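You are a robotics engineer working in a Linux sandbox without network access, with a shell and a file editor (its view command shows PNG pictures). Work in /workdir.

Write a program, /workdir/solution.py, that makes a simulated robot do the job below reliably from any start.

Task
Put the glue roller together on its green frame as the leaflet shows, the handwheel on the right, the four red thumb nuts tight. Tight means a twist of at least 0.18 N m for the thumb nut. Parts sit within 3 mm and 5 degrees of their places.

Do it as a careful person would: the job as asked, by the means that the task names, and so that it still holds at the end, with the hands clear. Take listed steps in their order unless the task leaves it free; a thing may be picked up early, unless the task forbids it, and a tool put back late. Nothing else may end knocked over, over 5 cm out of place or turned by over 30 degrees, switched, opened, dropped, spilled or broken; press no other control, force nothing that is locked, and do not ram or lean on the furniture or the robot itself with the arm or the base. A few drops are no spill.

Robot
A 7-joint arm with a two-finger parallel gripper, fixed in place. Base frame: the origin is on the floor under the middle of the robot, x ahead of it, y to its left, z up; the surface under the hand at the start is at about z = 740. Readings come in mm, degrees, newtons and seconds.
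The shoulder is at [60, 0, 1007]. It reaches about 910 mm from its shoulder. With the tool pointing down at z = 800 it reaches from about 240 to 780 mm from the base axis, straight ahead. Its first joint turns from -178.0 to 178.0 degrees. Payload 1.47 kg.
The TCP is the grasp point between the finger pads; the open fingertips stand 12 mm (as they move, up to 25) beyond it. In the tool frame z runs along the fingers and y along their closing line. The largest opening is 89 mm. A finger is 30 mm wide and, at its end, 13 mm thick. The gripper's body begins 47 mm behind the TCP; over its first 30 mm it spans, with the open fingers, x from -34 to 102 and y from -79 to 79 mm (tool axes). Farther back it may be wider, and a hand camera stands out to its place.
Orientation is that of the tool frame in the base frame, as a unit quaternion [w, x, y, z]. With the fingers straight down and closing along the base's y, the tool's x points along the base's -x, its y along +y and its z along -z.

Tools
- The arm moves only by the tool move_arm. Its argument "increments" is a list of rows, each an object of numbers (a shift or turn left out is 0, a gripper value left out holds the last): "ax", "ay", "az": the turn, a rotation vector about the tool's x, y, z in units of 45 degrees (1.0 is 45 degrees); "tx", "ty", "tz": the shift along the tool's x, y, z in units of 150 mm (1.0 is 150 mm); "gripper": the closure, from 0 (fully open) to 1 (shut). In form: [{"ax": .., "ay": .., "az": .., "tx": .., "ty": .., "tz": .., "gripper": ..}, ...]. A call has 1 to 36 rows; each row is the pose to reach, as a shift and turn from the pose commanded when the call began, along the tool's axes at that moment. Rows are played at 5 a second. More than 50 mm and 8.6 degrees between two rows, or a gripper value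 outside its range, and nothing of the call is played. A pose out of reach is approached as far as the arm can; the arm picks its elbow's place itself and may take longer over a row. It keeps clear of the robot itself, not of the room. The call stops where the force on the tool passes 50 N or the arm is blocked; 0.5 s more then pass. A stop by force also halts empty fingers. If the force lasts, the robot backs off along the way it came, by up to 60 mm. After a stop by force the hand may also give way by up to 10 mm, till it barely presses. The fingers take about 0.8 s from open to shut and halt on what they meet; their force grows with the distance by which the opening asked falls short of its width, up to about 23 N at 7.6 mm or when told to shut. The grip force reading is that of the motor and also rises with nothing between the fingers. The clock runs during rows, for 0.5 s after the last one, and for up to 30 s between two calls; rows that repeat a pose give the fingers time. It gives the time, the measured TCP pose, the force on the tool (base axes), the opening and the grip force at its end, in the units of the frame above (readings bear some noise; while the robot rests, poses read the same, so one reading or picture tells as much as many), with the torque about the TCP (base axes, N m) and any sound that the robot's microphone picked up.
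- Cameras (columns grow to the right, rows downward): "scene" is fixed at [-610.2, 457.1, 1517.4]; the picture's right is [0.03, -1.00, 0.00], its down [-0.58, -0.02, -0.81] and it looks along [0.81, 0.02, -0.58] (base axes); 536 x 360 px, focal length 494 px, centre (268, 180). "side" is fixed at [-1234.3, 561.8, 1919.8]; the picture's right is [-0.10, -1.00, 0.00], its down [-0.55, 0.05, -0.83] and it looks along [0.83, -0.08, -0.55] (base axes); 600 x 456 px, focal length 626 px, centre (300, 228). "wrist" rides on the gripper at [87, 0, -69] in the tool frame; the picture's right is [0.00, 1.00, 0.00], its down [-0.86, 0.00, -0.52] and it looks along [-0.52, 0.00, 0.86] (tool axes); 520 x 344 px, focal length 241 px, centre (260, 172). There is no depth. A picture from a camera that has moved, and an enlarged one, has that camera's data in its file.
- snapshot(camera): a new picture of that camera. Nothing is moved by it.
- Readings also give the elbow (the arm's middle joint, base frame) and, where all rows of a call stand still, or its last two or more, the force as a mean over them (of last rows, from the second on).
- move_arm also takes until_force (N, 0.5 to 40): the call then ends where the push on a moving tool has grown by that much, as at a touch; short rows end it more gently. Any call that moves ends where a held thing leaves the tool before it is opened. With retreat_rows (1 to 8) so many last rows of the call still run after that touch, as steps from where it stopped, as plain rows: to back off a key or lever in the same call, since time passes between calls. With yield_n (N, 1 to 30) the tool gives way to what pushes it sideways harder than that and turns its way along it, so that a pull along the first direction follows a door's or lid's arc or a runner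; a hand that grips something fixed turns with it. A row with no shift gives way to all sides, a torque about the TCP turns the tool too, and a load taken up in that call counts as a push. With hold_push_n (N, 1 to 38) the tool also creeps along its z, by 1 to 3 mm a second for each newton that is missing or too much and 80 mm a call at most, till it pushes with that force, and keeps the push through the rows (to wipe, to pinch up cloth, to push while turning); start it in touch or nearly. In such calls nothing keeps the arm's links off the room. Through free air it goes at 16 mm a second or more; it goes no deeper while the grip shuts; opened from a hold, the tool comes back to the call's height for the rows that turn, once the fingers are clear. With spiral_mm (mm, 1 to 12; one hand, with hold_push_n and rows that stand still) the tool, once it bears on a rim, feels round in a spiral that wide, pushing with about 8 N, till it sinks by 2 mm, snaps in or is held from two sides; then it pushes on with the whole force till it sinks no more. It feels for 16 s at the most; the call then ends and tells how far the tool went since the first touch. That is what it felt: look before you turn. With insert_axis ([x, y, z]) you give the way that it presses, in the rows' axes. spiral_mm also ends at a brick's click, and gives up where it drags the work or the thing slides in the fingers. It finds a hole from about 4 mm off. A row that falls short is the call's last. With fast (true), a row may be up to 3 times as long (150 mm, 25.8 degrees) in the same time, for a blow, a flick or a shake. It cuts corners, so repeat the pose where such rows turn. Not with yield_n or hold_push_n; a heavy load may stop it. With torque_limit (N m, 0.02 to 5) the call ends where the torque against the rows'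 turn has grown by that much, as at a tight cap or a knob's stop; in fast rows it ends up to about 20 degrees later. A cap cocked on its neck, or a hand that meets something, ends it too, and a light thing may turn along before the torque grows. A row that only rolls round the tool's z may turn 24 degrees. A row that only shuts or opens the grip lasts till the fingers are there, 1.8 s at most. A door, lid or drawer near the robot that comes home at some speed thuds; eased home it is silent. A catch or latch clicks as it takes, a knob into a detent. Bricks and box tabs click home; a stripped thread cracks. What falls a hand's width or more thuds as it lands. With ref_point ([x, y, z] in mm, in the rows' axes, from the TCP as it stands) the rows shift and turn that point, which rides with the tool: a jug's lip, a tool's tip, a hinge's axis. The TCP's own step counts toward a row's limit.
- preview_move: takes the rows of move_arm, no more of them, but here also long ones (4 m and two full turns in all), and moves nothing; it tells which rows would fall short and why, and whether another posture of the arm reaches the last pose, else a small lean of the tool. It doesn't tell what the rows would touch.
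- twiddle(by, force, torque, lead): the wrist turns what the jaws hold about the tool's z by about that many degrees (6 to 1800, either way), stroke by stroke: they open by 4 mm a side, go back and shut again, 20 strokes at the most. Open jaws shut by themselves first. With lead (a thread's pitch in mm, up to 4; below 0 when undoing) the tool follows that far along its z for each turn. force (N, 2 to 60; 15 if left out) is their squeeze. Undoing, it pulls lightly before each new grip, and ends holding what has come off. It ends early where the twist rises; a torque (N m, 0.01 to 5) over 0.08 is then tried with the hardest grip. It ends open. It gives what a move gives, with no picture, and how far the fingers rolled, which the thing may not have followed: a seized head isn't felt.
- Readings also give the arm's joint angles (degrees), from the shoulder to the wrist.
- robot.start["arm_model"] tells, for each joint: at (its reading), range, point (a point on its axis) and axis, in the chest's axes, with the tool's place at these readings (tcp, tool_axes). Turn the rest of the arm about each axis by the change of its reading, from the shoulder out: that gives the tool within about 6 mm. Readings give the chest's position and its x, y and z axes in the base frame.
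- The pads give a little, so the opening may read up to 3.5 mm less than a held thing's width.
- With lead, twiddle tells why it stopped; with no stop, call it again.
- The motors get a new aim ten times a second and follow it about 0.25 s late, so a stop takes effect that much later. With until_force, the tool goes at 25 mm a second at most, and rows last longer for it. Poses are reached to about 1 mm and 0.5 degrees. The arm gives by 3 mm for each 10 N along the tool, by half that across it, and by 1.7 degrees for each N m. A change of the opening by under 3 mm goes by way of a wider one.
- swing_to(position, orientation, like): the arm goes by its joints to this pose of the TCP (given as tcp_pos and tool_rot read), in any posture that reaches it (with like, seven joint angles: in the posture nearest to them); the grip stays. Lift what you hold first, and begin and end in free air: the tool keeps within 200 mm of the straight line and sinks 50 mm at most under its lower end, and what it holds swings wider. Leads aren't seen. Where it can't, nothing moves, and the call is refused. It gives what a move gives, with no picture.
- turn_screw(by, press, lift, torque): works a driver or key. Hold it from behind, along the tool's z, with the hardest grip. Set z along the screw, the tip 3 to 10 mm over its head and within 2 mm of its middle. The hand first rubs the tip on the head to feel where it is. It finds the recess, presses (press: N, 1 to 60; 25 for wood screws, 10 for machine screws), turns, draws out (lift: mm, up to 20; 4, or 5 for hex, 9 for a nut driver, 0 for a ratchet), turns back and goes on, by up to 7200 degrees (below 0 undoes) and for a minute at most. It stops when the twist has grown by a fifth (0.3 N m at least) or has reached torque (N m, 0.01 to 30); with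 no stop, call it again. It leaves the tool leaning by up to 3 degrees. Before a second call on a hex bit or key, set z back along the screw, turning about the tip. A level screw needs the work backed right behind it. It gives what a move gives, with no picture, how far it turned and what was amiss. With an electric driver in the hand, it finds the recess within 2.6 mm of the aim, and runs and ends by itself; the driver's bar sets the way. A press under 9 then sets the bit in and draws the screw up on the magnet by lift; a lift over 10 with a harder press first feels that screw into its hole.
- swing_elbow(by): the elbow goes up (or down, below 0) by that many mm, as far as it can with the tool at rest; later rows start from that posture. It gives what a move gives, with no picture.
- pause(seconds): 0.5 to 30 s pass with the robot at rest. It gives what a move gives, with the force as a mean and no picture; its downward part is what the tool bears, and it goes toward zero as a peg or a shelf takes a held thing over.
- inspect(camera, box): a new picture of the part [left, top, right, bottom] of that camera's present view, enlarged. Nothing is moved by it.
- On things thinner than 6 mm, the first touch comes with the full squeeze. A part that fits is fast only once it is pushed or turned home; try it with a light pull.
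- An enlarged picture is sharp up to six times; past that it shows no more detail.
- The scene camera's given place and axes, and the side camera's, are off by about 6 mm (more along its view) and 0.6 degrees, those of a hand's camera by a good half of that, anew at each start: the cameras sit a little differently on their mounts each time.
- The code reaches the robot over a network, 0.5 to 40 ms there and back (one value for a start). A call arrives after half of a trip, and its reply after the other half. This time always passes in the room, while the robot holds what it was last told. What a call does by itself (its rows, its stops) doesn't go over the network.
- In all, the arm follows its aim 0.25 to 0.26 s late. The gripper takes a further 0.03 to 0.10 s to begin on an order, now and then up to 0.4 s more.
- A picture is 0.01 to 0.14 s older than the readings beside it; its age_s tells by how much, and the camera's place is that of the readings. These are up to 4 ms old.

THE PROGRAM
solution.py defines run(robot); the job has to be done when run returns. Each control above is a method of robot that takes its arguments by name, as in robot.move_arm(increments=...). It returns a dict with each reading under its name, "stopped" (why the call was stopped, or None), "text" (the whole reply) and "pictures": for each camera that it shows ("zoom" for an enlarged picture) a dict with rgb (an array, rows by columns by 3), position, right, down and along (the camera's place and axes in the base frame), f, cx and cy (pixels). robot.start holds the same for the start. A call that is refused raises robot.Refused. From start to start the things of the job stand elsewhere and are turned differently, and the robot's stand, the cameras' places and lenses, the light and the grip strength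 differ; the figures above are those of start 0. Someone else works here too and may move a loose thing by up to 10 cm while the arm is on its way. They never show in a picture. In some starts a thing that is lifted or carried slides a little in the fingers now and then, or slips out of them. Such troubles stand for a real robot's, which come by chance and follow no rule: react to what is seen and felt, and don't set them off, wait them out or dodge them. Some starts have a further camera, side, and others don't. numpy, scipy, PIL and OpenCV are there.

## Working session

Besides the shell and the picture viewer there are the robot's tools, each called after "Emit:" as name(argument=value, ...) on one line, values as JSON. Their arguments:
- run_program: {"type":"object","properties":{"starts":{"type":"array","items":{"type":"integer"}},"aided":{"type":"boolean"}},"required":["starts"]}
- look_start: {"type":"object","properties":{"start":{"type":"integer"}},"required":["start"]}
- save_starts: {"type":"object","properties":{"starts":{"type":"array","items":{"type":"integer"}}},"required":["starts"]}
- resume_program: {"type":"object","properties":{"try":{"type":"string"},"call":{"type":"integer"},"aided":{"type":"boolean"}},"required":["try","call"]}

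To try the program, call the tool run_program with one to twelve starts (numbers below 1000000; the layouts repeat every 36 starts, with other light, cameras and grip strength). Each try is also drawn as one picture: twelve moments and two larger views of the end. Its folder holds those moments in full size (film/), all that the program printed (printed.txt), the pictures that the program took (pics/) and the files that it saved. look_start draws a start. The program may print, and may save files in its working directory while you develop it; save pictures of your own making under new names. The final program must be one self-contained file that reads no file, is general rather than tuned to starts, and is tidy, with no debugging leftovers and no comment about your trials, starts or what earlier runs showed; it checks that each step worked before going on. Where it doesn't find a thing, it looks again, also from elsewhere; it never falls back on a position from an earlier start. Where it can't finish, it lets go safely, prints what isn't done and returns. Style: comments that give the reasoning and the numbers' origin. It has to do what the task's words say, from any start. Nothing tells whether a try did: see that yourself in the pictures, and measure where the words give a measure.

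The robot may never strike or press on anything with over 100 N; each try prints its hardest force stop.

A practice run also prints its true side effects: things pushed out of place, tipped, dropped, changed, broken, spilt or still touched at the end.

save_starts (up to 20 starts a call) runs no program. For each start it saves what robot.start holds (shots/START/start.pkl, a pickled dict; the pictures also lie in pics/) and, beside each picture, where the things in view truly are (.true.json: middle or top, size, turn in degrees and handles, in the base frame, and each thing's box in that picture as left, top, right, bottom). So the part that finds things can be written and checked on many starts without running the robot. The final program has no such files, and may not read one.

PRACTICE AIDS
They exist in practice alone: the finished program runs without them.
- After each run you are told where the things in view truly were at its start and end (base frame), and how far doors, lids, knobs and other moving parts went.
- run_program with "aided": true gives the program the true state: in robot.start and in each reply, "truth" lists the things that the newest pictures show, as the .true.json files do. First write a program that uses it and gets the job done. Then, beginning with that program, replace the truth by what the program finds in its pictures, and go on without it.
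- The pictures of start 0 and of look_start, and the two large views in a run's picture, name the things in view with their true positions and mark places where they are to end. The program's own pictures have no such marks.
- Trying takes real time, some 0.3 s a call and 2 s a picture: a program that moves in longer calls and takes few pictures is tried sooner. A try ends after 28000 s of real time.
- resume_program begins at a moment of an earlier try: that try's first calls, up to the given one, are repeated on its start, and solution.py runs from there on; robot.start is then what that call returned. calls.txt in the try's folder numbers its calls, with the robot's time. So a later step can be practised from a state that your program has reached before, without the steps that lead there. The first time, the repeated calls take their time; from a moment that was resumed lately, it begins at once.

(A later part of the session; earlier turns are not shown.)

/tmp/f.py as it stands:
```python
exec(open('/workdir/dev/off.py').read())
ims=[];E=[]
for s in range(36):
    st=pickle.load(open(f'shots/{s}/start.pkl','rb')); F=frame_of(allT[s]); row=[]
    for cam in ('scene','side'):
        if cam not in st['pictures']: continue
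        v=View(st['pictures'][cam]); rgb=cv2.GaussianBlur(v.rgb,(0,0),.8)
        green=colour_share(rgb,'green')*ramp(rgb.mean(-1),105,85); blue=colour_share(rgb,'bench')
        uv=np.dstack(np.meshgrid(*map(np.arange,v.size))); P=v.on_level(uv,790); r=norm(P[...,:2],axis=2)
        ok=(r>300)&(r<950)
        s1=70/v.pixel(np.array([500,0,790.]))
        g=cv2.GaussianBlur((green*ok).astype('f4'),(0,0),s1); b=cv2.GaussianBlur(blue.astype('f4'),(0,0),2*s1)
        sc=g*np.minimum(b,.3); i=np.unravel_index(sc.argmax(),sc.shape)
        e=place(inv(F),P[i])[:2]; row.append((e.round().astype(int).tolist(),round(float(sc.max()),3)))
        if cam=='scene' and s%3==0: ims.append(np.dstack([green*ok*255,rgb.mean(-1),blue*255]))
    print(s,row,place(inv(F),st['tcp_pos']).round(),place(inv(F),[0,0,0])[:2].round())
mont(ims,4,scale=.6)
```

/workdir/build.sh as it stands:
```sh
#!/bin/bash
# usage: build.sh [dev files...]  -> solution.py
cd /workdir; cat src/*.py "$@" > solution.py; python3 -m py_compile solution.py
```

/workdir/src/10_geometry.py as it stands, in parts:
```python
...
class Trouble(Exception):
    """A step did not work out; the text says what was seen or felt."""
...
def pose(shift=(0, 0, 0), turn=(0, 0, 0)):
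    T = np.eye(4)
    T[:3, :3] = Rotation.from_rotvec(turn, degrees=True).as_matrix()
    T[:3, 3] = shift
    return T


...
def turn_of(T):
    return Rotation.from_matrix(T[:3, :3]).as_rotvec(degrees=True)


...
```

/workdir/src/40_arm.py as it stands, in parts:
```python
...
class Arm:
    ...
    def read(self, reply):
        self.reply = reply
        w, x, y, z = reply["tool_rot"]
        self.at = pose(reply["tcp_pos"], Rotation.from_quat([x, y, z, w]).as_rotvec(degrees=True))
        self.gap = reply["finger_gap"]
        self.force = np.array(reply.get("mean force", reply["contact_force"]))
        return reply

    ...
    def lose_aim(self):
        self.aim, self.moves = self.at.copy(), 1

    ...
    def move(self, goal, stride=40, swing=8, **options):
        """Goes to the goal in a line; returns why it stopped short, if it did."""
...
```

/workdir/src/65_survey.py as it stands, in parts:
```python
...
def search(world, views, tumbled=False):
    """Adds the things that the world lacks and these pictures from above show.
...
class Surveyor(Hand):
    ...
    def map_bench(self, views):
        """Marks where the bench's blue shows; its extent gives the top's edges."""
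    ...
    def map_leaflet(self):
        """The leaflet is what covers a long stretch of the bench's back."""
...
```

```bash
cd /workdir && cat src/40_arm.py src/50_world.py
```

```text
# ---------------------------------------------------------------- the arm

DOWN = pose(turn=(0, 180, 0))  # tool pointing down, its camera looking along +x
TWIST_LIMIT = 150              # of the last joint's 175; the rest is for the elbow's own choice


def heading_and_lean(T):
    """Splits a tool pose into a turn about the vertical and a lean after it."""
    q = Rotation.from_matrix((T @ DOWN)[:3, :3]).as_quat()
    heading = np.degrees(2 * np.arctan2(q[2], q[3]))
    return heading, turn_of(spin(2, -heading) @ T @ DOWN)


def tool_pose(position, heading, lean=(0, 0, 0)):
    return pose(position, (0, 0, heading)) @ pose(turn=lean) @ DOWN


class Arm:
    """Moves the tool along straight lines and keeps track of its aim."""

    def __init__(self, robot):
        self.robot = robot
        self.closure = 0.0
        self.read(robot.start)
        self.aim, self.moves = self.at.copy(), 1
        model = robot.start["arm_model"]
        joints, tcp = np.array(model["point"]), np.array(model["tcp"])
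        along = np.array(model["tool_axes"])[2]
        self.shoulder = joints[1] + robot.start["chest position"]
        self.span = norm(joints[3] - joints[1]) + norm(joints[5] - joints[3])
        self.hand_length = (tcp - joints[5]) @ along
        self.wrist_offset = norm(np.cross(tcp - joints[5], along))

    def read(self, reply):
        self.reply = reply
        w, x, y, z = reply["tool_rot"]
        self.at = pose(reply["tcp_pos"], Rotation.from_quat([x, y, z, w]).as_rotvec(degrees=True))
        self.gap = reply["finger_gap"]
        self.force = np.array(reply.get("mean force", reply["contact_force"]))
        return reply

    def posture(self, T):
        """How far the arm is stretched (1 is straight) and the last joint's
        angle at a tool pose, or at each of many, with the elbow on top."""
        def dot(a, b):
            return (a * b).sum(-1, keepdims=True)

        def across(v, axis):
            v = v - dot(v, axis) * axis / dot(axis, axis)
            return v / np.sqrt(dot(v, v) + 1e-12)

        x, y, z, tcp = np.moveaxis(T[..., :3, :], -1, 0)
        arm = tcp - self.hand_length * z - self.shoulder
        out = across(arm, z)
        # The wrist's offset lies in the plane of forearm and tool axis, and
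        # the forearm depends on it in turn: a few rounds settle both.
        for _ in range(4):
            wrist = arm - self.wrist_offset * out
            stretch = np.sqrt(dot(wrist, wrist)) / self.span
            out = across(.54 * wrist - across(UP, wrist) * self.span / 2 * np.sqrt(np.maximum(1 - stretch ** 2, 0)), z)
        return stretch[..., 0], -np.degrees(np.arctan2(dot(out, y), dot(out, x)))[..., 0]

    def reaches(self, T):
        stretch, twist = self.posture(T)
        return (.3 < stretch) & (stretch < .985) & (np.abs(twist) < TWIST_LIMIT)

    def play(self, path, **options):
        """One move_arm call through these poses; returns why it stopped, if it did."""
        rows = []
        for T in path:
            step = inv(self.aim) @ T
            values = [*step[:3, 3] / 150, *turn_of(step) / 45, self.closure]
            rows.append(dict(zip(("tx", "ty", "tz", "ax", "ay", "az", "gripper"), map(float, values))))
        moved = norm(path[-1][:3, 3] - self.aim[:3, 3]) > 1
        stopped = self.read(self.robot.move_arm(increments=rows, **options))["stopped"]
        miss = inv(path[-1]) @ self.at
        if stopped or norm(miss[:3, 3]) > 6 or norm(turn_of(miss)) > 2:
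            self.lose_aim()
        elif moved and norm(self.force) < 4:
            # Each move lands about half a millimetre from its aim, at random:
            # a running mean of the misses tells where the aim really is.
            self.moves += 1
            share = max(1 / self.moves, .15)
            self.aim = path[-1] @ pose(miss[:3, 3] * share, turn_of(miss) * share)
        else:
            self.aim = path[-1]
        return stopped

    def lose_aim(self):
        self.aim, self.moves = self.at.copy(), 1

    def line(self, goal, stride, swing):
        """Poses from the aim to the goal, turning the way the last joint allows."""
        start = self.aim
        (h0, lean0), (h1, lean1) = heading_and_lean(start), heading_and_lean(goal)
        twist = self.reply["joint angles"][6] + wrap(
            bearing(goal[:3, 3] - self.shoulder) - bearing(start[:3, 3] - self.shoulder))
        turn = wrap(h1 - h0)
        if abs(twist - turn) > 170:
            turn = min(turn - 360, turn, turn + 360, key=lambda t: abs(twist - t))
        shift = goal[:3, 3] - start[:3, 3]
        n = int(max(norm(shift) / stride, (abs(turn) + norm(lean1 - lean0)) / swing)) + 1
        return [tool_pose(start[:3, 3] + shift * s, h0 + turn * s, lean0 + (lean1 - lean0) * s)
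                for s in np.arange(1, n + 1) / n]

    def move(self, goal, stride=40, swing=8, **options):
        """Goes to the goal in a line; returns why it stopped short, if it did."""
        for _ in range(30):
            path = self.line(goal, stride, swing)
            # Under half a turn to a call keeps each row's rotation vector unambiguous.
            most = 20 if stride > 5 else 33
            stopped = self.play(path[:most] + [path[:most][-1]] * 3, **options)
            if stopped or len(path) <= most:
                return stopped
        return "no headway"

    def go(self, goal, **options):
        """A move through free air, which has to arrive."""
        for _ in range(2):
            stopped = self.move(goal, **options)
            if stopped:
                raise Trouble(f"the arm was stopped: {stopped}")
            if norm(self.at[:3, 3] - goal[:3, 3]) < 3 and norm(turn_of(inv(goal) @ self.at)) < 1.5:
                return
        raise Trouble("the arm fell short of a pose")

    def fingers(self, gap):
        self.closure = float(np.clip(1 - gap / OPENING, 0, 1))
        self.play([self.aim] * 5)


# ---------------------------------------------------------------- room to move

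CRUISE = 200  # height of the lowest point on the way across: 30 over the studs


class Thing:
    def __init__(self, kind, T):
        self.kind, self.T, self.home = kind, T, False

    @property
    def body(self):
        return self.kind.shape, self.T

    @property
    def middle(self):
        return place(self.T, self.kind.shape.middle)

    @property
    def skin(self):
        return place(self.T, self.kind.shape.skin)


def crossing(boxes, points, way):
    """How far along `way` the boxes can be shifted and still hold one of the
    points; 0 if they meet none from where they are on."""
    way = np.where(np.abs(way) < 1e-4, 1e-4, way)
    q = np.ascontiguousarray((points / way).T, np.float32)
    ends = np.sort(boxes / way[:, None], axis=2).astype(np.float32)
    enter = reduce(np.maximum, [q[k] - ends[:, k, 1:] for k in range(3)])
    leave = reduce(np.minimum, [q[k] - ends[:, k, :1] for k in range(3)])
    return leave[enter < leave].max(initial=0)


class Space:
    """Obstacles: points on things, the bench top, and walls (normal, offset)."""
    CORNERS = np.array(list(itertools.product((0, 1), repeat=3)))

    def __init__(self, points, level, walls):
        self.points, self.level, self.walls = np.asfortranarray(points), level, walls

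    def near(self, spot, radius=300):
        return Space(self.points[norm(self.points[:, :2] - spot[:2], axis=1) < radius], self.level, self.walls)

    def lift_needed(self, boxes, T, margin):
        """How far the boxes, posed at T, must be raised to be free there and above."""
        corners = place(T, boxes[:, [0, 1, 2], self.CORNERS].reshape(-1, 3))
        if any((corners @ normal).max() > offset - 2 * margin for normal, offset in self.walls):
            return np.inf
        low, high = corners.min(0), corners.max(0)
        x, y, z = self.points.T
        reach = 2 * margin
        under = (x > low[0] - reach) & (x < high[0] + reach) & (y > low[1] - reach) & (y < high[1] + reach)
        points = (self.points[under & (z > low[2] - reach)] - T[:3, 3]) @ T[:3, :3]
        return max(self.level + 1 - low[2], crossing(boxes + [-margin, margin], points, T[2, :3]))

    def free(self, boxes, T, margin):
        return self.lift_needed(boxes, T, margin) <= 0


class World:
    """Where everything is believed to be."""

    def __init__(self, frame):
        self.frame = frame
        self.things = []
        self.clutter = np.zeros((0, 3))  # points on whatever else stands on the bench
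        self.walls = []
        self.top = None                  # the bench top's x and y ranges, in the frame's axes

    @property
    def level(self):
        return self.frame.T[2, 3]

    def bodies(self, *but):
        return [t.body for t in [self.frame] + self.things if t not in but]

    def loose(self, *but):
        return [t for t in self.things if t.kind.handles and not t.home and t not in but]

    def lacks(self, kind):
        return sum(t.kind is kind for t in self.things) < kind.count

    def on_top(self, spots, inset=0):
        """Which of these places (x, y) lie on the bench top."""
        local = (spots[:, :2] - self.frame.T[:2, 3]) @ self.frame.T[:2, :2]
        return ((local > self.top[:, 0] + inset) & (local < self.top[:, 1] - inset)).all(1)

    def clashes(self, new):
        """Whether a supposed thing would take much the same room as a known one."""
        def within(a, b):
            shape, points = b.kind.shape, place(inv(b.T), a.skin)
            if not b.kind.handles:
                return (shape.distance(points) < -1).mean()
            return ((points > shape.low - 1) & (points < shape.high + 1)).all(1).mean() * bool(a.kind.handles)

        return any(max(within(new, t), within(t, new)) > .2 for t in [self.frame] + self.things
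                   if norm(t.middle - new.middle) < t.kind.radius + new.kind.radius + 60)

    def space(self, *but):
        points = [t.skin for t in [self.frame] + self.things if t not in but]
        return Space(np.vstack(points + [self.clutter]), self.level, self.walls)

    def over(self, kind, T, *but):
        """Loose things that reach over a thing lying at T, or into its place."""
        back, found = inv(T), []
        for other in self.loose(*but):
            if norm((other.middle - T[:3, 3])[:2]) < kind.radius + other.kind.radius + 40:
                points = place(back, other.skin - 2 * UP)  # less 2 mm for what merely touches
                if kind.shape.hides(place(back, T[:3, 3] - 1e4 * UP), points).sum() > 2:
                    found.append(other)
        return found


# ---------------------------------------------------------------- grips

class Grip:
    """The tool's pose in a thing's axes, the width held, and what speaks against it."""

    def __init__(self, T, width, cost):
        self.T, self.width, self.cost = T, width, cost


@lru_cache(None)
def grips(kind):
    """All ways to lay the pads on the kind's handles. A good one has much of
    the pad on the face, with the thing's weight hanging right under it."""
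    found = []
    for handle, width, half, (low, high) in kind.handles:
        face = np.array([(u, 0, z) for u in np.linspace(-half, half, 2 * int(half) + 1)
                         for z in np.linspace(low, high, int(high - low) + 1)])
        face, tip = place(handle, face), tip_depth(width)
        for flip, tilt in itertools.product((0, 180), range(0, 360, 10)):
            R = handle @ spin(2, flip) @ spin(1, tilt) @ DOWN
            local, centre = place(inv(R), face), place(inv(R), kind.centre)
            x, z = local[:, 0], local[:, 2]
            shifts = [s for s in range(-70, 71, 5 if half < 20 else 7) if x.min() - 9 < centre[0] + s < x.max() + 9]
            for shift, bite in itertools.product(shifts, (3.5, 4.8, 7, 10, 14, 19, 26)):
                under = np.abs(x - centre[0] - shift) <= 15
                depth = z[under].min() + bite
                touch = under & (z <= depth - .5)
                if touch.sum() < 12 or depth > z[under].max() + 15:
                    continue
                area = touch.sum() * (bite if low == high else 1)
                lever = norm([x[touch].mean() - centre[0], shift / 2, centre[1]])
                cost = 60 / np.sqrt(area) + 12 / bite + lever / (4 + np.hypot(x[touch].std(), z[touch].std()))
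                found.append(Grip(R @ pose((centre[0] + shift, 0, depth - tip)), width, cost))
    return found, np.array([g.T for g in found]), np.array([g.cost for g in found])


def posture_costs(arm, tools):
    """Upright suits the arm best; past 62 degrees the wrist would meet the bench."""
    lean = np.degrees(np.arccos(np.clip(-tools[:, 2, 2], -1, 1)))
    fine = lean < 62
    fine[fine] = arm.reaches(tools[fine]) & arm.reaches(raised(tools[fine], LIFT_OFF))
    return np.where(fine, lean / 15, np.inf)


class Plan:
    """Take a thing by this grip with the fingers `play` wider a side, and
    bring it to the goal, letting go of it `fall` above."""

    def __init__(self, grip, play, goal, fall):
        self.grip, self.play, self.goal, self.fall = grip, play, goal, fall


RELEASE_PLAY = 3.5  # the pads give by up to 1.75 a side; as much again frees the thing
LIFT_OFF = 85       # straight up by this much clears a standing spacer


def plan_move(arm, thing, goals, space, fall=0, axial=False):
    """The best grip that has room at the thing and at one of the goals, or
    None. An axial grip has the tool's z on the thing's."""
    kind = thing.kind
    options, tools, costs = grips(kind)
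    costs = costs + posture_costs(arm, thing.T @ tools)
    if axial:
        costs[(tools[:, 2, 2] > -.999) | (norm(tools[:, :2, 3], axis=1) > .1)] = np.inf
    costs = np.array([costs + posture_costs(arm, goal @ tools) for goal in goals])
    here, there = space.near(thing.T[:3, 3]), [space.near(goal[:3, 3]) for goal in goals]

    @lru_cache(None)
    def room_to_take(i):
        grip, T = options[i], thing.T @ options[i].T
        slant = int(abs(T[2, 1]) * 8)  # fingers that close at a slant still rise straight up
        room = None, np.inf
        for play, margin, cost in ((2, 1, 9), (3.5, 2, 3), (5, 3.5, 1), (8, 6, 0)):
            if not here.free(hand_boxes(grip.width, play + slant), T, margin) or crossing(
                    hand_boxes(grip.width + 2 * play) + [-1, 1], place(inv(grip.T), kind.shape.skin), -UP):
                break
            room = play + slant, cost
        return room

    best, least = None, np.inf
    for k in np.argsort(costs, axis=None):
        g, i = divmod(k, len(options))
        if costs[g, i] >= least:
            break
        play, cost = room_to_take(i)
        if costs[g, i] + cost < least:
            grip = options[i]
            short = there[g].lift_needed(hand_boxes(grip.width, RELEASE_PLAY), goals[g] @ grip.T, 1.5)
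            cost += costs[g, i] + (short > 0) + short / 4
            if short <= fall and cost < least:
                best, least = Plan(grip, play, goals[g], short), cost
    return best


# ---------------------------------------------------------------- the leaflet's steps

class Step:
    """One part and its seat in the frame's axes.
    entry: the height of the part's origin at which it first meets a guide
    fall: how far it may slide down its guide by itself, where the hand can't follow"""

    def __init__(self, kind, seat, entry, fall=0):
        self.kind, self.seat, self.fall = kind, np.array(seat, float), fall
        self.rise = entry - seat[2]


def both_sides(kind, z, entry, fall=0):
    return [Step(kind, (85 * a, 0, z), entry, fall) for a in SIDES]


STEPS = (both_sides(BRASS, 29, 144, 44) + [Step(TROUGH, (0, 0, 12), 17)]
         + [Step(STEEL, (0, 0, 49), 54)]
         + [Step(FEED, (0, -80, 66), 72), Step(WIPER, (0, 28.5, 46), 67, 10)]
         + both_sides(SPACER, 49, 144) + [Step(RUBBER, (0, 0, 123), 128)]
         + both_sides(BLACK, 123, 144, 4) + both_sides(BRIDGE, 144.7, 169)
         + [Step(NUT, (85 * a, 33 * b, 153.7), 169) for a, b in ((-1, -1), (-1, 1), (1, -1), (1, 1))])
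```

```bash
cd /workdir && cat src/60_hand.py src/65_survey.py src/70_skills.py
```

```text
# ---------------------------------------------------------------- travelling and looking

class Hand:
    """The gripper with its camera: gets about among the things and looks at them."""

    def __init__(self, robot):
        self.robot, self.arm = robot, Arm(robot)
        self.world = None
        self.held, self.hold = None, None  # the thing in the fingers, and its pose in the tool's axes
        self.mount, self.balance = np.eye(4), None

    def boxes(self):
        boxes = hand_boxes(round(self.arm.gap))
        if self.held is None:
            return boxes
        corners = place(self.hold, self.held.kind.shape.corners)
        return np.vstack([boxes, [np.c_[corners.min(0), corners.max(0)]]])

    def way_out(self, T, space):
        """From T straight up as far as need be or the arm reaches, then in
        toward the robot until there is room to turn at cruising height."""
        arm, boxes = self.arm, self.boxes()
        lowest = place(T, boxes[:, [0, 1, 2], Space.CORNERS].reshape(-1, 3))[:, 2].min()
        rise = max(self.world.level + CRUISE - lowest, 0)
        up = raised(T, max([z for z in np.linspace(0, rise, 20) if arm.reaches(raised(T, z))], default=0))
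        aloft = raised(T, rise)
        inward = (arm.shoulder - T[:3, 3]) * [1, 1, 0]
        turning = np.array([spans(125, 125, (lowest - T[2, 3], 300))])
        for _ in range(20):
            if arm.posture(aloft)[0] < .97 and space.free(turning, pose(aloft[:3, 3]), 5):
                break
            aloft = pose(15 * inward / norm(inward)) @ aloft
        return [up, aloft]

    def travel(self, goal):
        """To a pose that is free from above: directly if the way is clear, else over the top."""
        arm, space = self.arm, self.world.space(self.held)
        direct = all(arm.posture(T)[0] < .985 and space.free(self.boxes(), T, 10) for T in arm.line(goal, 15, 8))
        route = [] if direct else self.way_out(arm.aim, space) + self.way_out(goal, space)[::-1]
        for T in route + [goal]:
            if not np.allclose(T, arm.aim, atol=.02):
                arm.go(T)

    def open_wide(self):
        if self.arm.closure and self.held is None:
            self.arm.fingers(OPENING)

    def shoot(self, points, zoom=None):
        """A picture by the hand's camera, centred on the points and enlarged to hold them."""
        size = np.array([520, 344])
        q = place(inv(self.arm.at @ CAMERA), np.atleast_2d(points))
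        uv = np.clip(q[:, :2] / np.maximum(q[:, 2:], 20) * FOCAL + size / 2, 0, size)
        zoom = zoom or np.clip((size / (np.ptp(uv, axis=0) + 30)).min(), 1, 5)
        half = size / 2 / zoom
        at = np.clip((uv.min(0) + uv.max(0)) / 2, half, size - half)
        reply = self.robot.inspect(camera="wrist", box=[float(v) for v in (*at - half, *at + half)])
        fingers = fingers_shape(round(self.arm.gap)), self.arm.at
        view = View(reply["pictures"]["zoom"], self.mount, fingers, self.balance)
        self.balance = view.balance
        return view

    def stations(self, target, elevation, distance, above_centre=12):
        """Reachable tool poses, all round, whose camera sees the target from
        that elevation; a little above the picture's centre is clear of the fingers."""
        found = []
        for heading in range(0, 360, 15):
            T = tool_pose((0, 0, 0), heading, (0, elevation - above_centre - 58.8, 0))
            camera = T @ CAMERA @ spin(0, above_centre)
            T[:3, 3] = target - camera[:3, 2] * distance - camera[:3, 3]
            if self.arm.reaches(T):
                found.append(T)
        return found

    def look_at(self, points, elevation, but=None, unlike=()):
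        """Goes where most of these points show, from another side than the
        views `unlike`, and takes an enlarged picture. None if there is no such place."""
        world, target = self.world, (points.min(0) + points.max(0)) / 2
        space, others = world.space(self.held), world.bodies(but, self.held)
        sample = points[::len(points) // 30 + 1]
        nearest = 170 + .8 * norm(np.ptp(points, axis=0))

        def merit(T):
            eye = (T @ CAMERA)[:3, 3]
            ray = (eye - target) / norm(eye - target)
            hidden = np.zeros(len(sample), bool)
            for shape, P in others:
                if norm((P[:3, 3] - target)[:2]) < 280:
                    hidden |= shape.hides(place(inv(P), eye), place(inv(P), sample))
            alike = max([ray @ (v.eye - target) / norm(v.eye - target) for v in unlike], default=0)
            turn = abs(self.arm.posture(T)[1] - self.arm.reply["joint angles"][6])
            return -3 * hidden.mean() - 2 * max(alike - .8, 0) - turn / 900 - norm(eye - target) / 1500

        for lower in (0, 15, 30):
            found = [T for distance in (nearest, nearest + 70, nearest + 160)
                     for T in self.stations(target, elevation - lower, distance)
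                     if space.free(hand_boxes(0, OPENING / 2), T, 15)]
            if found:
                self.travel(max(found, key=merit))
                self.open_wide()
                return self.shoot(np.vstack([points + d for d in 12 * np.vstack([np.eye(3), -np.eye(3)])]))
        return None
# ---------------------------------------------------------------- finding things

BENCH_LEVEL = 740    # about; the frame's fit gives the true height
SCAN_HEIGHT = 450    # of the camera: the fingertips then pass 40 over the leaflet
SCAN_STEP = 133      # a third of an enlarged picture, so each place is seen from several sides
LEAFLET_SLOPE, LEAFLET_HEIGHT = 3.3, 295  # it leans back by 17 degrees
BENCH_GRID = np.stack(np.meshgrid(np.arange(-900., 900, 4), np.arange(-400., 500, 4), 0), -1)[:, :, 0]
FOUND = .5           # true things agree with the pictures by 0.6 to 0.95


def green_spot(view):
    """The score and place of the greenest patch with bench about it, within reach."""
    rgb = cv2.GaussianBlur(view.rgb, (0, 0), .8)
    spots = view.on_level(np.dstack(np.meshgrid(*map(np.arange, view.size))), BENCH_LEVEL + 50)
    reach = np.abs(norm(spots[..., :2], axis=2) - 620) < 330
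    size = 70 * view.f / norm(view.eye - (400, 0, BENCH_LEVEL))
    green = colour_share(rgb, "green") * ramp(rgb.mean(-1), 105, 85) * reach
    score = cv2.GaussianBlur(green, (0, 0), size) * np.minimum(
        cv2.GaussianBlur(colour_share(rgb, "bench"), (0, 0), 2 * size), .3)
    best = np.unravel_index(score.argmax(), score.shape)
    return score[best], spots[best] - 50 * UP


def refine(kind, T, views, others, tumbled=False):
    """The pose near T that fits the pictures best, and its agreement with them.
    The thing keeps its height and tilt, unless freeing them fits clearly better."""
    shape = kind.shape
    views = [v for v in views if v.shows(place(T, shape.corners)).any() or v.shows(place(T, [shape.middle])).any()]
    best = fit(shape, T, views, (6, 4, 3, 2, 1.5, 1), STANDING, others)
    match = agreement(kind, best, views, others) or 0
    for dz in (0, 8, -8) if tumbled else ():
        if match < .85:
            free = fit(shape, raised(best, dz), views, (8, 6, 5, 4, 3, 2, 1.5, 1, 1), TUMBLED, others)
            better = agreement(kind, free, views, others) or 0
            if better > match + .05:
                best, match = free, better
    return best, match


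def search(world, views, tumbled=False):
    """Adds the things that the world lacks and these pictures from above show.
    Large things go first, so that small ones aren't seen in their details."""
    for group in ([RUBBER, STEEL, TROUGH, FEED, WIPER], [BRIDGE, SPACER], [BRASS, BLACK, NUT], WOODEN_RESTS):
        others, found = world.bodies(), []
        known = [view.silhouettes(others) for view in views]
        for kind in filter(world.lacks, group):
            for rest in kind.postures(tumbled) if kind.handles else kind.postures():
                likely = [g for view, mask in zip(views, known)
                          for g in guesses(kind, rest, view, world.level, world.on_top, mask)]
                tried = []
                for score, T in sorted(likely, key=lambda g: -g[0]):
                    thing = Thing(kind, T)
                    if len(tried) < kind.count + 3 and not world.clashes(thing) and all(
                            norm(thing.middle - middle) > 10 for middle in tried):
                        tried.append(thing.middle)
                        for start in (T, T @ spin(2, 180))[:1 + (kind is STEEL)]:
                            P, match = refine(kind, start, views, others, tumbled or kind is FEED)
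                            found.append((match + score / 2, match, Thing(kind, P)))
        for _, match, thing in sorted(found, key=lambda f: -f[0]):
            thing.match = match
            if match > FOUND and world.lacks(thing.kind) and not world.clashes(thing):
                world.things.append(thing)


class Surveyor(Hand):
    """Builds up the world from pictures and keeps it up to date."""

    def survey(self):
        self.find_frame()
        views = self.scan()
        self.map_leaflet()
        if self.calibrate() < .55:
            raise Trouble("the green frame does not match its pictures")
        for view in views:
            view.T = view.given @ self.mount
        search(self.world, views)

    def overhead(self, spot, heading):
        """The pose that has the camera over the spot and looking down, drawn
        in toward the robot where need be; None if that takes too much."""
        T = tool_pose((0, 0, 0), heading, (0, 28, 0))
        T[:3, 3] = spot + SCAN_HEIGHT * UP - (T @ CAMERA)[:3, 3]
        inward = (self.arm.shoulder - spot) * [1, 1, 0]
        options = [pose(inward / norm(inward) * d) @ T for d in range(0, 260, 20)]
        return next((T for T in options if self.arm.reaches(T) and self.arm.posture(T)[0] < .96), None)

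    def find_frame(self):
        arm = self.arm
        arm.go(raised(arm.aim, max(0, BENCH_LEVEL + 360 - arm.aim[2, 3])))
        for _ in range(3):
            cameras = [name for name in self.robot.start["pictures"] if name != "wrist"]
            spots = [green_spot(View(self.robot.snapshot(camera=name)["pictures"][name])) for name in cameras]
            for score, spot in sorted(spots, key=lambda s: -s[0]):
                station = self.overhead(spot, bearing(arm.shoulder - spot))
                if score < .03 or station is None:
                    continue
                arm.go(station)
                view = self.shoot(spot, 1)
                for _, T in guesses(FRAME, np.eye(4), view, BENCH_LEVEL, lambda p: norm(p - spot[:2], axis=1) < 300,
                                    view.silhouettes([])):
                    T, match = refine(FRAME, T, [view], ())
                    if match > .3:
                        self.world = World(Thing(FRAME, T))
                        self.bench = np.zeros(BENCH_GRID.shape[:2], bool)
                        self.map_bench([view])
                        return
            # The arm itself may hide the frame: draw it in toward its base and look again.
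            inward = pose((arm.shoulder - arm.aim[:3, 3]) * [.25, .25, 0]) @ arm.aim
            if arm.reaches(inward):
                arm.go(inward)
        raise Trouble("the green frame is nowhere to be seen")

    def map_bench(self, views):
        """Marks where the bench's blue shows; its extent gives the top's edges."""
        world = self.world
        cells = place(world.frame.T, BENCH_GRID)
        for view in views:
            uv = view.project(cells)
            self.bench |= ((uv > 0) & (uv < view.size - 1)).all(-1) & (colour_share(view.sample(uv), "bench") > .5)
        solid = cv2.morphologyEx(self.bench.astype(np.uint8), cv2.MORPH_OPEN, np.ones((3, 3)))
        xs, ys = BENCH_GRID[0, solid.sum(0) > 15, 0], BENCH_GRID[solid.sum(1) > 30, 0, 1]
        world.top = np.array([[xs.min(), xs.max()], [ys.min(), ys.max()]])
        # The bench may stand against a wall at its back and ends, 25 mm off.
        F = world.frame.T
        world.walls = [(sign * F[:3, axis], sign * (F[:3, axis] @ F[:3, 3] + world.top[axis, end]) + 22)
                       for axis, end, sign in ((0, 0, -1), (0, 1, 1), (1, 1, 1))]

    def scan(self, around=0, extent=np.inf):
        """Pictures of the bench from above, both ways from that x of the frame's."""
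        world, views = self.world, []
        F = world.frame.T
        for way in SIDES:
            for x in itertools.count(around + SCAN_STEP * (way > 0), way * SCAN_STEP):
                (left, right), (near, far) = world.top
                if abs(x - around) > extent or not left < x + way * 20 < right:
                    break
                x = np.clip(x, left + 120, right - 120)
                station = self.overhead(place(F, (x, .65 * near + .35 * far, 0)), bearing(-F[:3, 1]))
                if station is None:
                    break
                self.travel(station)
                self.open_wide()
                pair = [self.shoot(place(F, (x, near + share * (far - near), 0)), 2.2) for share in (.24, .78)]
                self.map_bench(pair)
                views += pair
        return views

    def map_leaflet(self):
        """The leaflet is what covers a long stretch of the bench's back."""
        xs, ys = BENCH_GRID[0, :, 0], BENCH_GRID[:, 0, 1]
        (left, right), (_, far) = self.world.top
        rows = np.flatnonzero(ys < far - 8)[::-1]
        front = median_filter(ys[rows][self.bench[rows].argmax(0)], 31)
        covered = binary_opening((front < far - 50) & (xs > left) & (xs < right), np.ones(40))
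        self.world.clutter = place(self.world.frame.T, np.reshape(
            [(x, y + z / LEAFLET_SLOPE, z) for x, y in zip(xs[covered], front[covered])
             for z in [*range(0, LEAFLET_HEIGHT, 6), LEAFLET_HEIGHT]], (-1, 3)))

    def calibrate(self):
        """Fits the frame, and with it the camera's true seat on the hand, to
        views from several sides. Views from near and far tell a shift of the
        camera from a turn. Returns how well the frame agrees with them."""
        frame, views = self.world.frame, []
        toward = bearing(self.arm.shoulder - frame.middle)
        whole, left, right = (0, -15, 70), (-85, 0, 144), (85, 0, 144)
        for shots in ([(whole, 0, 85, 330), (whole, -115, 55, 330), (whole, 0, 58, 330), (whole, 115, 55, 330)],
                      [(right, 115, 60, 190), (left, 115, 60, 190), (left, -70, 60, 190), (right, -70, 60, 190)]):
            for target, side, elevation, distance in shots:
                target = place(frame.T, target)
                options = [T for T in self.stations(target, elevation, distance, 0)
                           if self.world.space().free(self.boxes(), T, 15)]
                if options:
                    self.travel(min(options, key=lambda T: abs(wrap(heading_and_lean(T)[0] - toward - side))))
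                    views.append(self.shoot(target, 1.5))
            frame.T, self.mount = fit(FRAME.shape, frame.T, views, (8, 6, 5, 4, 3, 2, 2, 1.5, 1, 1),
                                      (20, 20, 10, .05, .05, 20), mount=self.mount)
        return agreement(FRAME, frame.T, views) or 0
# ---------------------------------------------------------------- taking and fitting parts

GIVE = .15  # mm that the arm gives sideways for each newton


class Fitter(Hand):
    """Takes parts, and sets them on their seats or down on the bench."""

    def shift(self, by, **options):
        """A move from the present aim; in touch with something, that is what counts."""
        return self.arm.move(pose(by) @ self.arm.aim, **options)

    def take(self, thing, plan):
        arm, kind, grip = self.arm, thing.kind, plan.grip
        arm.fingers(grip.width + 2 * plan.play)
        self.travel(raised(thing.T @ grip.T, LIFT_OFF))
        # A last look, since someone may have moved it meanwhile.
        view, others = self.shoot(thing.skin), self.world.bodies(thing)
        seen = fit(kind.shape, thing.T, [view], (3, 2, 1.5), (3, 3, .1, .1, .1, 3), others)
        match = agreement(kind, seen, [view], others)
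        note('last look', d6(inv(thing.T) @ seen), match); keep(view, [thing.body], 'last', others)
        if match is not None and (match < .3 or norm((seen - thing.T)[:3, 3]) > 2.5):
            raise Trouble(f"the {kind.name} is no longer where it was seen")
        T = thing.T @ grip.T
        arm.go(raised(T, 40), stride=15)
        if arm.move(T, stride=2.5, until_force=3) and norm((arm.at - T)[:3, 3]) > 1.5:
            raise Trouble(f"the fingers met something above the {kind.name}")
        arm.fingers(0)
        if abs(arm.gap - grip.width) > 2.5:
            gap = arm.gap
            arm.fingers(grip.width + 2 * plan.play)
            raise Trouble(f"the fingers closed to {gap:.0f} mm on the {kind.name}, not {grip.width:.0f}")
        self.held, self.width = thing, grip.width
        self.hold = self.centred(inv(arm.at) @ thing.T, inv(grip.T))
        self.carry(lambda: self.shift(30 * UP, stride=3, until_force=15))
        self.carry(lambda: arm.go(raised(T, LIFT_OFF), stride=10))

    @staticmethod
    def centred(hold, like):
        """The pads square a thing up between them: of its pose in the tool only
        x, z and the turn about y stay free; the rest is as in `like`."""
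        turn = turn_of(hold @ inv(like))[1]
        T = spin(1, turn) @ like
        T[[0, 2], 3] = hold[[0, 2], 3]
        return T

    def carry(self, move):
        """Runs a move with a thing in the fingers and checks that it still is."""
        stopped = move()
        if abs(self.arm.gap - self.width) > 2.5:
            raise Trouble(f"the {self.held.kind.name} slipped out of the fingers")
        if stopped:
            raise Trouble(f"the {self.held.kind.name} caught on something: {stopped}")

    def check_hold(self):
        """Looks where the held thing now sits in the fingers."""
        arm, kind = self.arm, self.held.kind
        before = arm.at @ self.hold
        view = self.shoot(place(before, kind.shape.skin))
        seen = fit(kind.shape, before, [view], (4, 3, 2, 1.5, 1, 1, .7), (5, .5, 3, .3, 8, .3), axes=arm.at[:3, :3])
        note('in hand', d6(inv(arm.at) @ seen @ inv(self.hold)), agreement(kind, seen, [view])); keep(view, [(kind.shape, seen)], 'hold')
        self.hold = self.centred(inv(arm.at) @ seen, self.hold)

    def press_down(self, to, force=4):
        """Lowers the held thing's origin to that height; returns how far above it it stopped."""
        def height():
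            return (self.arm.at @ self.hold)[2, 3] - to

        if height() > 12:
            if self.shift(-(height() - 6) * UP, stride=3, until_force=force):
                return height()
        self.shift(-height() * UP, stride=1, until_force=force)
        return height()

    def feel_about(self, radius):
        """Circles with a light push, so that the thing drops into a guide
        whose rim it stands on, and gives way to what then pushes it aside."""
        start = raised(self.arm.aim, -1)  # 1 mm is a push of 3 N
        circle = [pose((x, y, 0)) @ start for x, y in ring((0, 0), radius, 12)]
        self.arm.play([start] + circle + circle[:1] + [start] * 3)
        self.ease()

    def ease(self):
        push = self.arm.force * [1, 1, 0]
        if norm(push) > 1.5:
            self.shift(np.clip(GIVE * push, -1.5, 1.5))

    def insert(self, step, goal):
        arm, kind = self.arm, step.kind
        # The wiper is only 2 mm shorter than the posts are apart. Turned
        # askew it passes between them with 3 mm to spare at each end.
        askew = spin(2, 14 * (kind is WIPER))
        clear = 133 if kind is WIPER else step.rise + 10
        self.carry(lambda: self.travel(raised(goal, max(clear, 175 - step.seat[2])) @ askew @ inv(self.hold)))
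        self.check_hold()
        T = goal @ inv(self.hold)
        fall = self.world.space(self.held).lift_needed(hand_boxes(self.width, RELEASE_PLAY), T, 1)
        note('fall', fall)
        if kind is WIPER:
            self.carry(lambda: arm.go(raised(goal, clear) @ askew @ inv(self.hold), stride=5))
            if self.press_down(goal[2, 3] + step.rise + 7, 2.5) > 1.5:
                raise Trouble("the wiper bar does not pass between the posts")
            arm.move(raised(T, step.rise + 7), swing=2)
            note('untwisted', self.world.frame.T[:3, :3].T @ arm.force)
            self.ease()
        else:
            self.carry(lambda: arm.go(raised(T, clear), stride=8))
            self.carry(lambda: arm.go(raised(T, step.rise + 3), stride=3))
        depth = fall or -1.5
        for radius in (.8, 1.2, .8, 1.8, 2.4, 0):
            above = self.press_down(goal[2, 3] + depth, 4) + depth
            note('down', d6(inv(goal) @ arm.at @ self.hold), self.world.frame.T[:3, :3].T @ arm.force)
            if above < (step.rise - .7 if kind is NUT else fall + 1.5):
                return
            self.feel_about(radius)
        raise Trouble(f"the {kind.name} sticks {above:.0f} mm above its seat")

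    def let_go(self, T):
        """Opens the fingers, with the thing believed at T, and draws them up and away."""
        thing, arm = self.held, self.arm
        arm.fingers(self.width + 2 * RELEASE_PLAY)
        thing.T, self.held = T, None
        if self.shift(30 * UP, stride=3, until_force=6):
            raise Trouble(f"the fingers caught on the {thing.kind.name}")
```

```bash
cd /workdir && for f in hook e7 e9 off ptest mv; do echo "### $f"; cat dev/$f.py; done; ls runs shots | head -80
```

```text
### hook
import pickle,time
np.set_printoptions(suppress=True,precision=2,linewidth=200)
KINDS={k.name:k for k in PARTS}
def true_pose(t):
    k=KINDS[t['name']]; return pose(t['centre'],(0,0,t['yaw']))@pose(-k.shape.middle)
def true_world(truth,F):
    W=World(Thing(FRAME,F))
    for t in truth:
        if t['name'] in KINDS: W.things.append(Thing(KINDS[t['name']],true_pose(t)))
    for k,p in zip([0,0,1,2,3],[(-280,-80),(-280,5),(0,120),(360,100),(400,-45)]): W.things.append(Thing(WOODEN_RESTS[k],F@pose((*p,0))))
    W.clutter=place(F,[(x,158+z*.305,z) for x in range(-575,-140,5) for z in range(0,295,5)])
    W.walls=[(F[:3,1],F[:3,1]@F[:3,3]+295),(F[:3,0],F[:3,0]@F[:3,3]+726)]
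    W.top=np.array([[-620,640],[-160,270.]])
    return W
def frame_of(truth):
    w=[t for t in truth if t['name']=='orange wiper bar'][0]
    return pose([*w['centre'][:2],740],(0,0,w['yaw']))@pose((0,-120,0))
NPIC=[0]
def keep(view,items,name,others=()):
    im=np.ascontiguousarray(np.clip(view.rgb/view.balance,0,255).astype('uint8'))
    for sh,T in items:
        P=place(T,sh.points[sh.edges_seen(place(inv(T),view.eye),900)]); P=P[view.shows(P,others)]
        for q in view.project(P): cv2.circle(im,(int(round(q[0]*8)),int(round(q[1]*8))),5,(255,0,255),-1,cv2.LINE_AA,3)
    cv2.imwrite(f'v{NPIC[0]:03d}_{name}.jpg',im[...,::-1]); NPIC[0]+=1
def d6(T): return np.r_[T[:3,3],turn_of(T)].round(1).tolist()
def note(*a): print('  ',*[round(float(x),2) if isinstance(x,(float,np.floating)) else x for x in a])
_go=Arm.go
def _go2(self,goal,**o):
    a=self.aim.copy()
    try: return _go(self,goal,**o)
    except Trouble as e:
        note('GO FAILED',str(e),'from',a[:3,3],heading_and_lean(a),'to',goal[:3,3],heading_and_lean(goal),'posture',self.posture(goal),'at',self.at[:3,3],heading_and_lean(self.at),self.reply['joint angles'],self.force,self.gap); raise
Arm.go=_go2
### e7
def run(robot):
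    hand=Fitter(robot); arm=hand.arm; truth=robot.start['truth']
    F0=frame_of(truth); W=hand.world=true_world(truth,F0); print('frame',hand.calibrate(),d6(hand.mount),d6(inv(F0)@W.frame.T)); F=W.frame.T
    for st in STEPS:
        kind=st.kind; c=[t for t in W.loose() if t.kind is kind]
        if not c: break
        th=c[0]; T0=th.T; G=F@pose(st.seat)
        views=[hand.look_at(th.skin,85,th)]; views.append(hand.look_at(th.skin,58,th,views))
        th.T=fit(kind.shape,th.T,views,(6,4,3,2,1.5,1,1),(20,20,.05,.05,.05,20),W.bodies(th))
        print('==',kind.name,'seen',d6(inv(T0)@th.T),round(agreement(kind,th.T,views,W.bodies(th)) or 0,2))
        p=plan_move(arm,th,[G@S for S in kind.symmetries],W.space(th),st.fall,kind is NUT)
        if p is None: print('no plan'); continue
        hand.take(th,p); hand.insert(st,p.goal)
        if kind is NUT:
            for k in range(6):
                r=arm.read(robot.twiddle(by=1800,lead=1,torque=.3)); arm.lose_aim(); print('  twiddle',r['stopped'],d6(inv(p.goal)@arm.at@hand.hold),arm.gap,[l for l in r['text'].split('\n') if l.split(':')[0] not in ('tcp_pos','tool_rot','elbow','chest position','chest axes','joint angles','finger_gap','truth')][:9])
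                if r['stopped']: break
        hand.let_go(p.goal); th.home=True
        views=[hand.look_at(th.skin,60,th)]; views.append(hand.look_at(th.skin,50,th,views))
        P=fit(kind.shape,th.T,views,(5,4,3,2,1.5,1,1),(3,3,5,3,3,3),W.bodies(th))
        print(' seated',d6(inv(p.goal)@P),round(agreement(kind,P,views,W.bodies(th)) or 0,2)); keep(views[0],[(kind.shape,P)],'seat',W.bodies(th))
### e9
def search(world,views,tumbled=False):
    pickle.dump((world.frame.T,world.top,world.walls,world.clutter,[dict(v.__dict__,rgb=np.clip(v.rgb/v.balance+.5,0,255).astype('uint8'),fingers=v.fingers[0][1]) for v in views]),open('scan.pkl','wb'))
def run(robot):
    h=Surveyor(robot); t=time.time(); h.survey(); W=h.world; c=place(inv(W.frame.T),W.clutter)
    print(W.top.tolist(),c.min(0),c.max(0),time.time()-t)
### off
import sys,glob,pickle,time; sys.path.insert(0,'/workdir/dev')
from mont import mont
for f in sorted(glob.glob('/workdir/src/*.py')): exec(compile(open(f).read(),f,'exec'))
np.set_printoptions(suppress=True,precision=2,linewidth=170)
KINDS={k.name:k for k in [BRASS,TROUGH,STEEL,FEED,WIPER,SPACER,RUBBER,BLACK,BRIDGE,NUT]}
allT=pickle.load(open('/workdir/dev/allT.pkl','rb'))
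def true_pose(t):
    k=KINDS[t['name']]; return pose(t['centre'],(0,0,t['yaw']))@pose(-k.shape.middle)
def overlay(view,items,scale=1.5,others=(),raw=False):
    im=cv2.resize(np.clip(view.rgb/view.balance,0,255).astype('uint8'),None,fx=scale,fy=scale,interpolation=cv2.INTER_CUBIC)
    for sh,T in items:
        P=place(T,sh.points[sh.edges_seen(place(inv(T),view.eye),900)]); P=P[view.shows(P,others)]
        for q in (view.project(P)+.5)*scale-.5: cv2.circle(im,(int(round(q[0]*8)),int(round(q[1]*8))),5,(255,0,255),-1,cv2.LINE_AA,3)
    return im
def mkview(p,mount=np.eye(4)): return View(p,mount,(fingers_shape(round(p['gap'])),p['at']))
def true_world(truth,F):
    W=World(Thing(FRAME,F))
    for t in truth:
        if t['name'] in KINDS: W.things.append(Thing(KINDS[t['name']],true_pose(t)))
    for k,p in zip([0,0,1,2,3],[(-280,-80),(-280,5),(0,120),(360,100),(400,-45)]): W.things.append(Thing(WOODEN_RESTS[k],F@pose((*p,0))))
    W.clutter=place(F,[(x,158+z*.305,z) for x in range(-575,-140,5) for z in range(0,295,5)])
    W.walls=[(F[:3,1],F[:3,1]@F[:3,3]+295),(F[:3,0],F[:3,0]@F[:3,3]+726)]
    W.top=np.array([[-620,640],[-160,270.]])
    return W
def frame_of(truth):
    w=[t for t in truth if t['name']=='orange wiper bar'][0]
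    return pose([*w['centre'][:2],740],(0,0,w['yaw']))@pose((0,-120,0))
### ptest
exec(open('/workdir/dev/off.py').read())
class R: pass
t=time.time()
for k in PARTS: print(k.name,len(grips(k)[0]),end='; ')
print(time.time()-t)
for s in eval(sys.argv[1]):
    r=R(); r.start=pickle.load(open(f'shots/{s}/start.pkl','rb')); arm=Arm(r)
    F=frame_of(allT[s]); W=true_world(allT[s],F); out=[]; t0=time.time()
    for st in STEPS:
        c=[t for t in W.loose() if t.kind is st.kind]
        if not c: out.append('none'); continue
        th=c[0]; G=F@pose(st.seat); t=time.time()
        p=plan_move(arm,th,[G@S for S in (st.kind.symmetries if st.kind is not NUT else st.kind.symmetries[::3])],W.space(th),st.fall,st.kind is NUT)
        ov=W.over(th.kind,th.T,th)
        if p:
            T=inv(F)@p.goal@p.grip.T; tip=place(T,(0,0,tip_depth(p.grip.width)))-st.seat
            out.append(f"{st.kind.name[:5]} tip{tip.round().astype(int).tolist()} x{T[:2,0].round().astype(int).tolist()} l{np.degrees(np.arccos(-T[2,2])):.0f} p{p.play} f{p.fall:.0f}".replace(', ',',')+(' OVER' if ov else ''))
        else: out.append(st.kind.name[:5]+f' FAIL {time.time()-t:.0f}s'+(' OVER' if ov else ''))
        th.T=G; th.home=True
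    print(s,f'{time.time()-t0:.0f}s',' | '.join(out if len(sys.argv)>2 else [o for o in out if 'FAIL' in o or 'OVER' in o or ' p2 ' in o]))
### mv
import glob,sys; sys.path.insert(0,'/workdir/dev')
from mont import *
f=sorted(glob.glob(sys.argv[1]+'/v*.jpg')); f=eval('f'+sys.argv[2]); f=f if isinstance(f,list) else [f]
mont([Image.open(x) for x in f],int(sys.argv[3]),scale=float(sys.argv[4]),labels=[x.split('/')[-1] for x in f])
runs:
003_start0
004_start4
005_start4
006_start4
007_start4
008_start0
008_start16
008_start6
008_start8
009_start0
010_start1
011_start1
011_start2
012_start1
013_start1
014_start1
015_start1
016_start1
017_start16
017_start6
018_start16

shots:
0
1
10
11
12
13
14
15
16
17
18
19
2
20
21
22
23
24
25
26
27
28
29
3
30
31
32
33
34
35
4
5
6
7
8
9
```

```bash
cd /workdir && cat runs/018_start16/printed.txt | tail -20; tail -12 runs/018_start16/calls.txt | cut -c1-250; cat dev/mont.py
```

```text
  File "solution.py", line 1404, in run
    h=Surveyor(robot); t=time.time(); h.survey(); W=h.world; c=place(inv(W.frame.T),W.clutter)
                                      ~~~~~~~~^^
  File "solution.py", line 1138, in survey
    if self.calibrate() < .55:
       ~~~~~~~~~~~~~~^^
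  File "solution.py", line 1239, in calibrate
    self.travel(min(options, key=lambda T: abs(wrap(heading_and_lean(T)[0] - toward - side))))
    ~~~~~~~~~~~^^^^^^^^^^^^^^^^^^^^^^^^^^^^^^^^^^^^^^^^^^^^^^^^^^^^^^^^^^^^^^^^^^^^^^^^^^^^^^^
  File "solution.py", line 1007, in travel
    arm.go(T)
    ~~~~~~^^^
  File "solution.py", line 1397, in _go2
    try: return _go(self,goal,**o)
                ~~~^^^^^^^^^^^^^^^
  File "solution.py", line 730, in go
    raise Trouble("the arm fell short of a pose")
<run_path>.Trouble: the arm fell short of a pose
22 22.6 s move_arm
23 22.6 s inspect
24 22.6 s inspect
25 24.5 s move_arm
26 24.5 s inspect
27 24.6 s inspect
28 26.3 s move_arm
29 27.6 s move_arm
30 27.6 s inspect
31 27.6 s inspect
32 31.4 s move_arm
33 32.7 s move_arm
import sys,pickle,numpy as np
from PIL import Image, ImageDraw
def mont(ims,cols,out='/workdir/pics/m.png',scale=1,labels=None):
    ims=[Image.fromarray(np.asarray(i).astype('uint8')) if not isinstance(i,Image.Image) else i for i in ims]
    ims=[i.resize((int(i.width*scale),int(i.height*scale)),Image.LANCZOS) if scale!=1 else i.copy() for i in ims]
    w=max(i.width for i in ims); h=max(i.height for i in ims)
    W=Image.new('RGB',(w*cols,h*((len(ims)+cols-1)//cols)))
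    for k,i in enumerate(ims):
        if labels: ImageDraw.Draw(i).text((3,3),str(labels[k]),fill='yellow')
        W.paste(i,((k%cols)*w,(k//cols)*h))
    W.save(out)
if __name__=='__main__':
    S=pickle.load(open(sys.argv[1]+'/shots.pkl','rb'))
    idx=eval(sys.argv[2]); mont([S[i]['rgb'] for i in idx],int(sys.argv[3]),scale=float(sys.argv[4]) if len(sys.argv)>4 else 1,labels=list(idx))
```

View /workdir/start0/pics/000_scene.png

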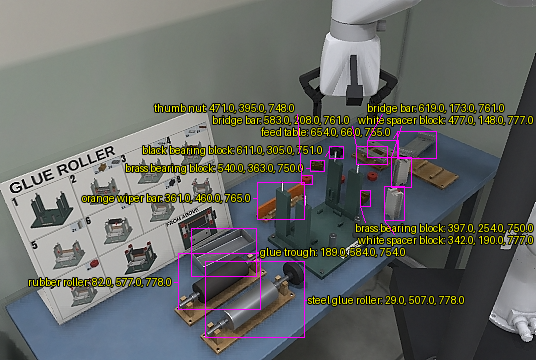

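```bash
cd /workdir && grep -A3 "GO FAILED" runs/018_start16/printed.txt | head -10 | cut -c1-900
```

```text
   GO FAILED the arm fell short of a pose from [ 354.5   -75.77 1088.21] (np.float64(180.02545141379258), array([ 0., 28., -0.])) to [ 383.19  406.93 1038.42] (np.float64(225.0), array([-0. , 26.2, -0. ])) posture (array(0.63), np.float64(9.990445620703554)) at [ 386.2  409.9 1038.3] (np.float64(224.8689725155659), array([-0.06, 25.9 , -0.  ])) [53.8, -9.1, -1.3, 124.5, -5.6, 39.0, 11.2] [-0.13  0.21  0.28] 88.8
Traceback (most recent call last):
```

```bash
cd /workdir && python3 - <<'EOF'
import re
p='src/40_arm.py'; s=open(p).read()
s=s.replace('''        moved = norm(path[-1][:3, 3] - self.aim[:3, 3]) > 1
''','''        length = norm(path[-1][:3, 3] - self.aim[:3, 3])
''')
s=s.replace('''        elif moved and norm(self.force) < 4:
            # Each move lands about half a millimetre from its aim, at random:
            # a running mean of the misses tells where the aim really is.
            self.moves += 1
            share = max(1 / self.moves, .15)
            self.aim = path[-1] @ pose(miss[:3, 3] * share, turn_of(miss) * share)
''','''        elif length > 1 and norm(self.force) < 4:
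            # Each move lands about half a millimetre from its aim, at random:
            # a running mean of the misses tells where the aim really is. After
            # a long move, along axes known to 0.2 degrees, the reading tells more.
            self.moves += 1
            share = max(1 / self.moves, .15)
            self.aim = path[-1] @ pose(miss[:3, 3] * np.clip(length / 400, share, 1), turn_of(miss) * share)
''')
s=s.replace('''        for _ in range(2):
            stopped = self.move(goal, **options)
            if stopped:
                raise Trouble(f"the arm was stopped: {stopped}")
            if norm(self.at[:3, 3] - goal[:3, 3]) < 3 and norm(turn_of(inv(goal) @ self.at)) < 1.5:
                return
        raise''','''        for _ in range(3):
            stopped = self.move(goal, **options)
            if stopped:
                raise Trouble(f"the arm was stopped: {stopped}")
            if norm(self.at[:3, 3] - goal[:3, 3]) < 3 and norm(turn_of(inv(goal) @ self.at)) < 1.5:
                return
            self.lose_aim()
        raise''')
open(p,'w').write(s)
p='src/65_survey.py'; s=open(p).read()
s=s.replace('''        for view in views:
            view.T = view.given @ self.mount
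        search(self.world, views)
''','''        for view in views:
            view.T = view.given @ self.mount
        self.bench[:] = False
        self.map_bench(views)
        self.map_leaflet()
        search(self.world, views)
''')
open(p,'w').write(s)
EOF
./build.sh dev/hook.py dev/e9.py
```

```text
(no output)
```

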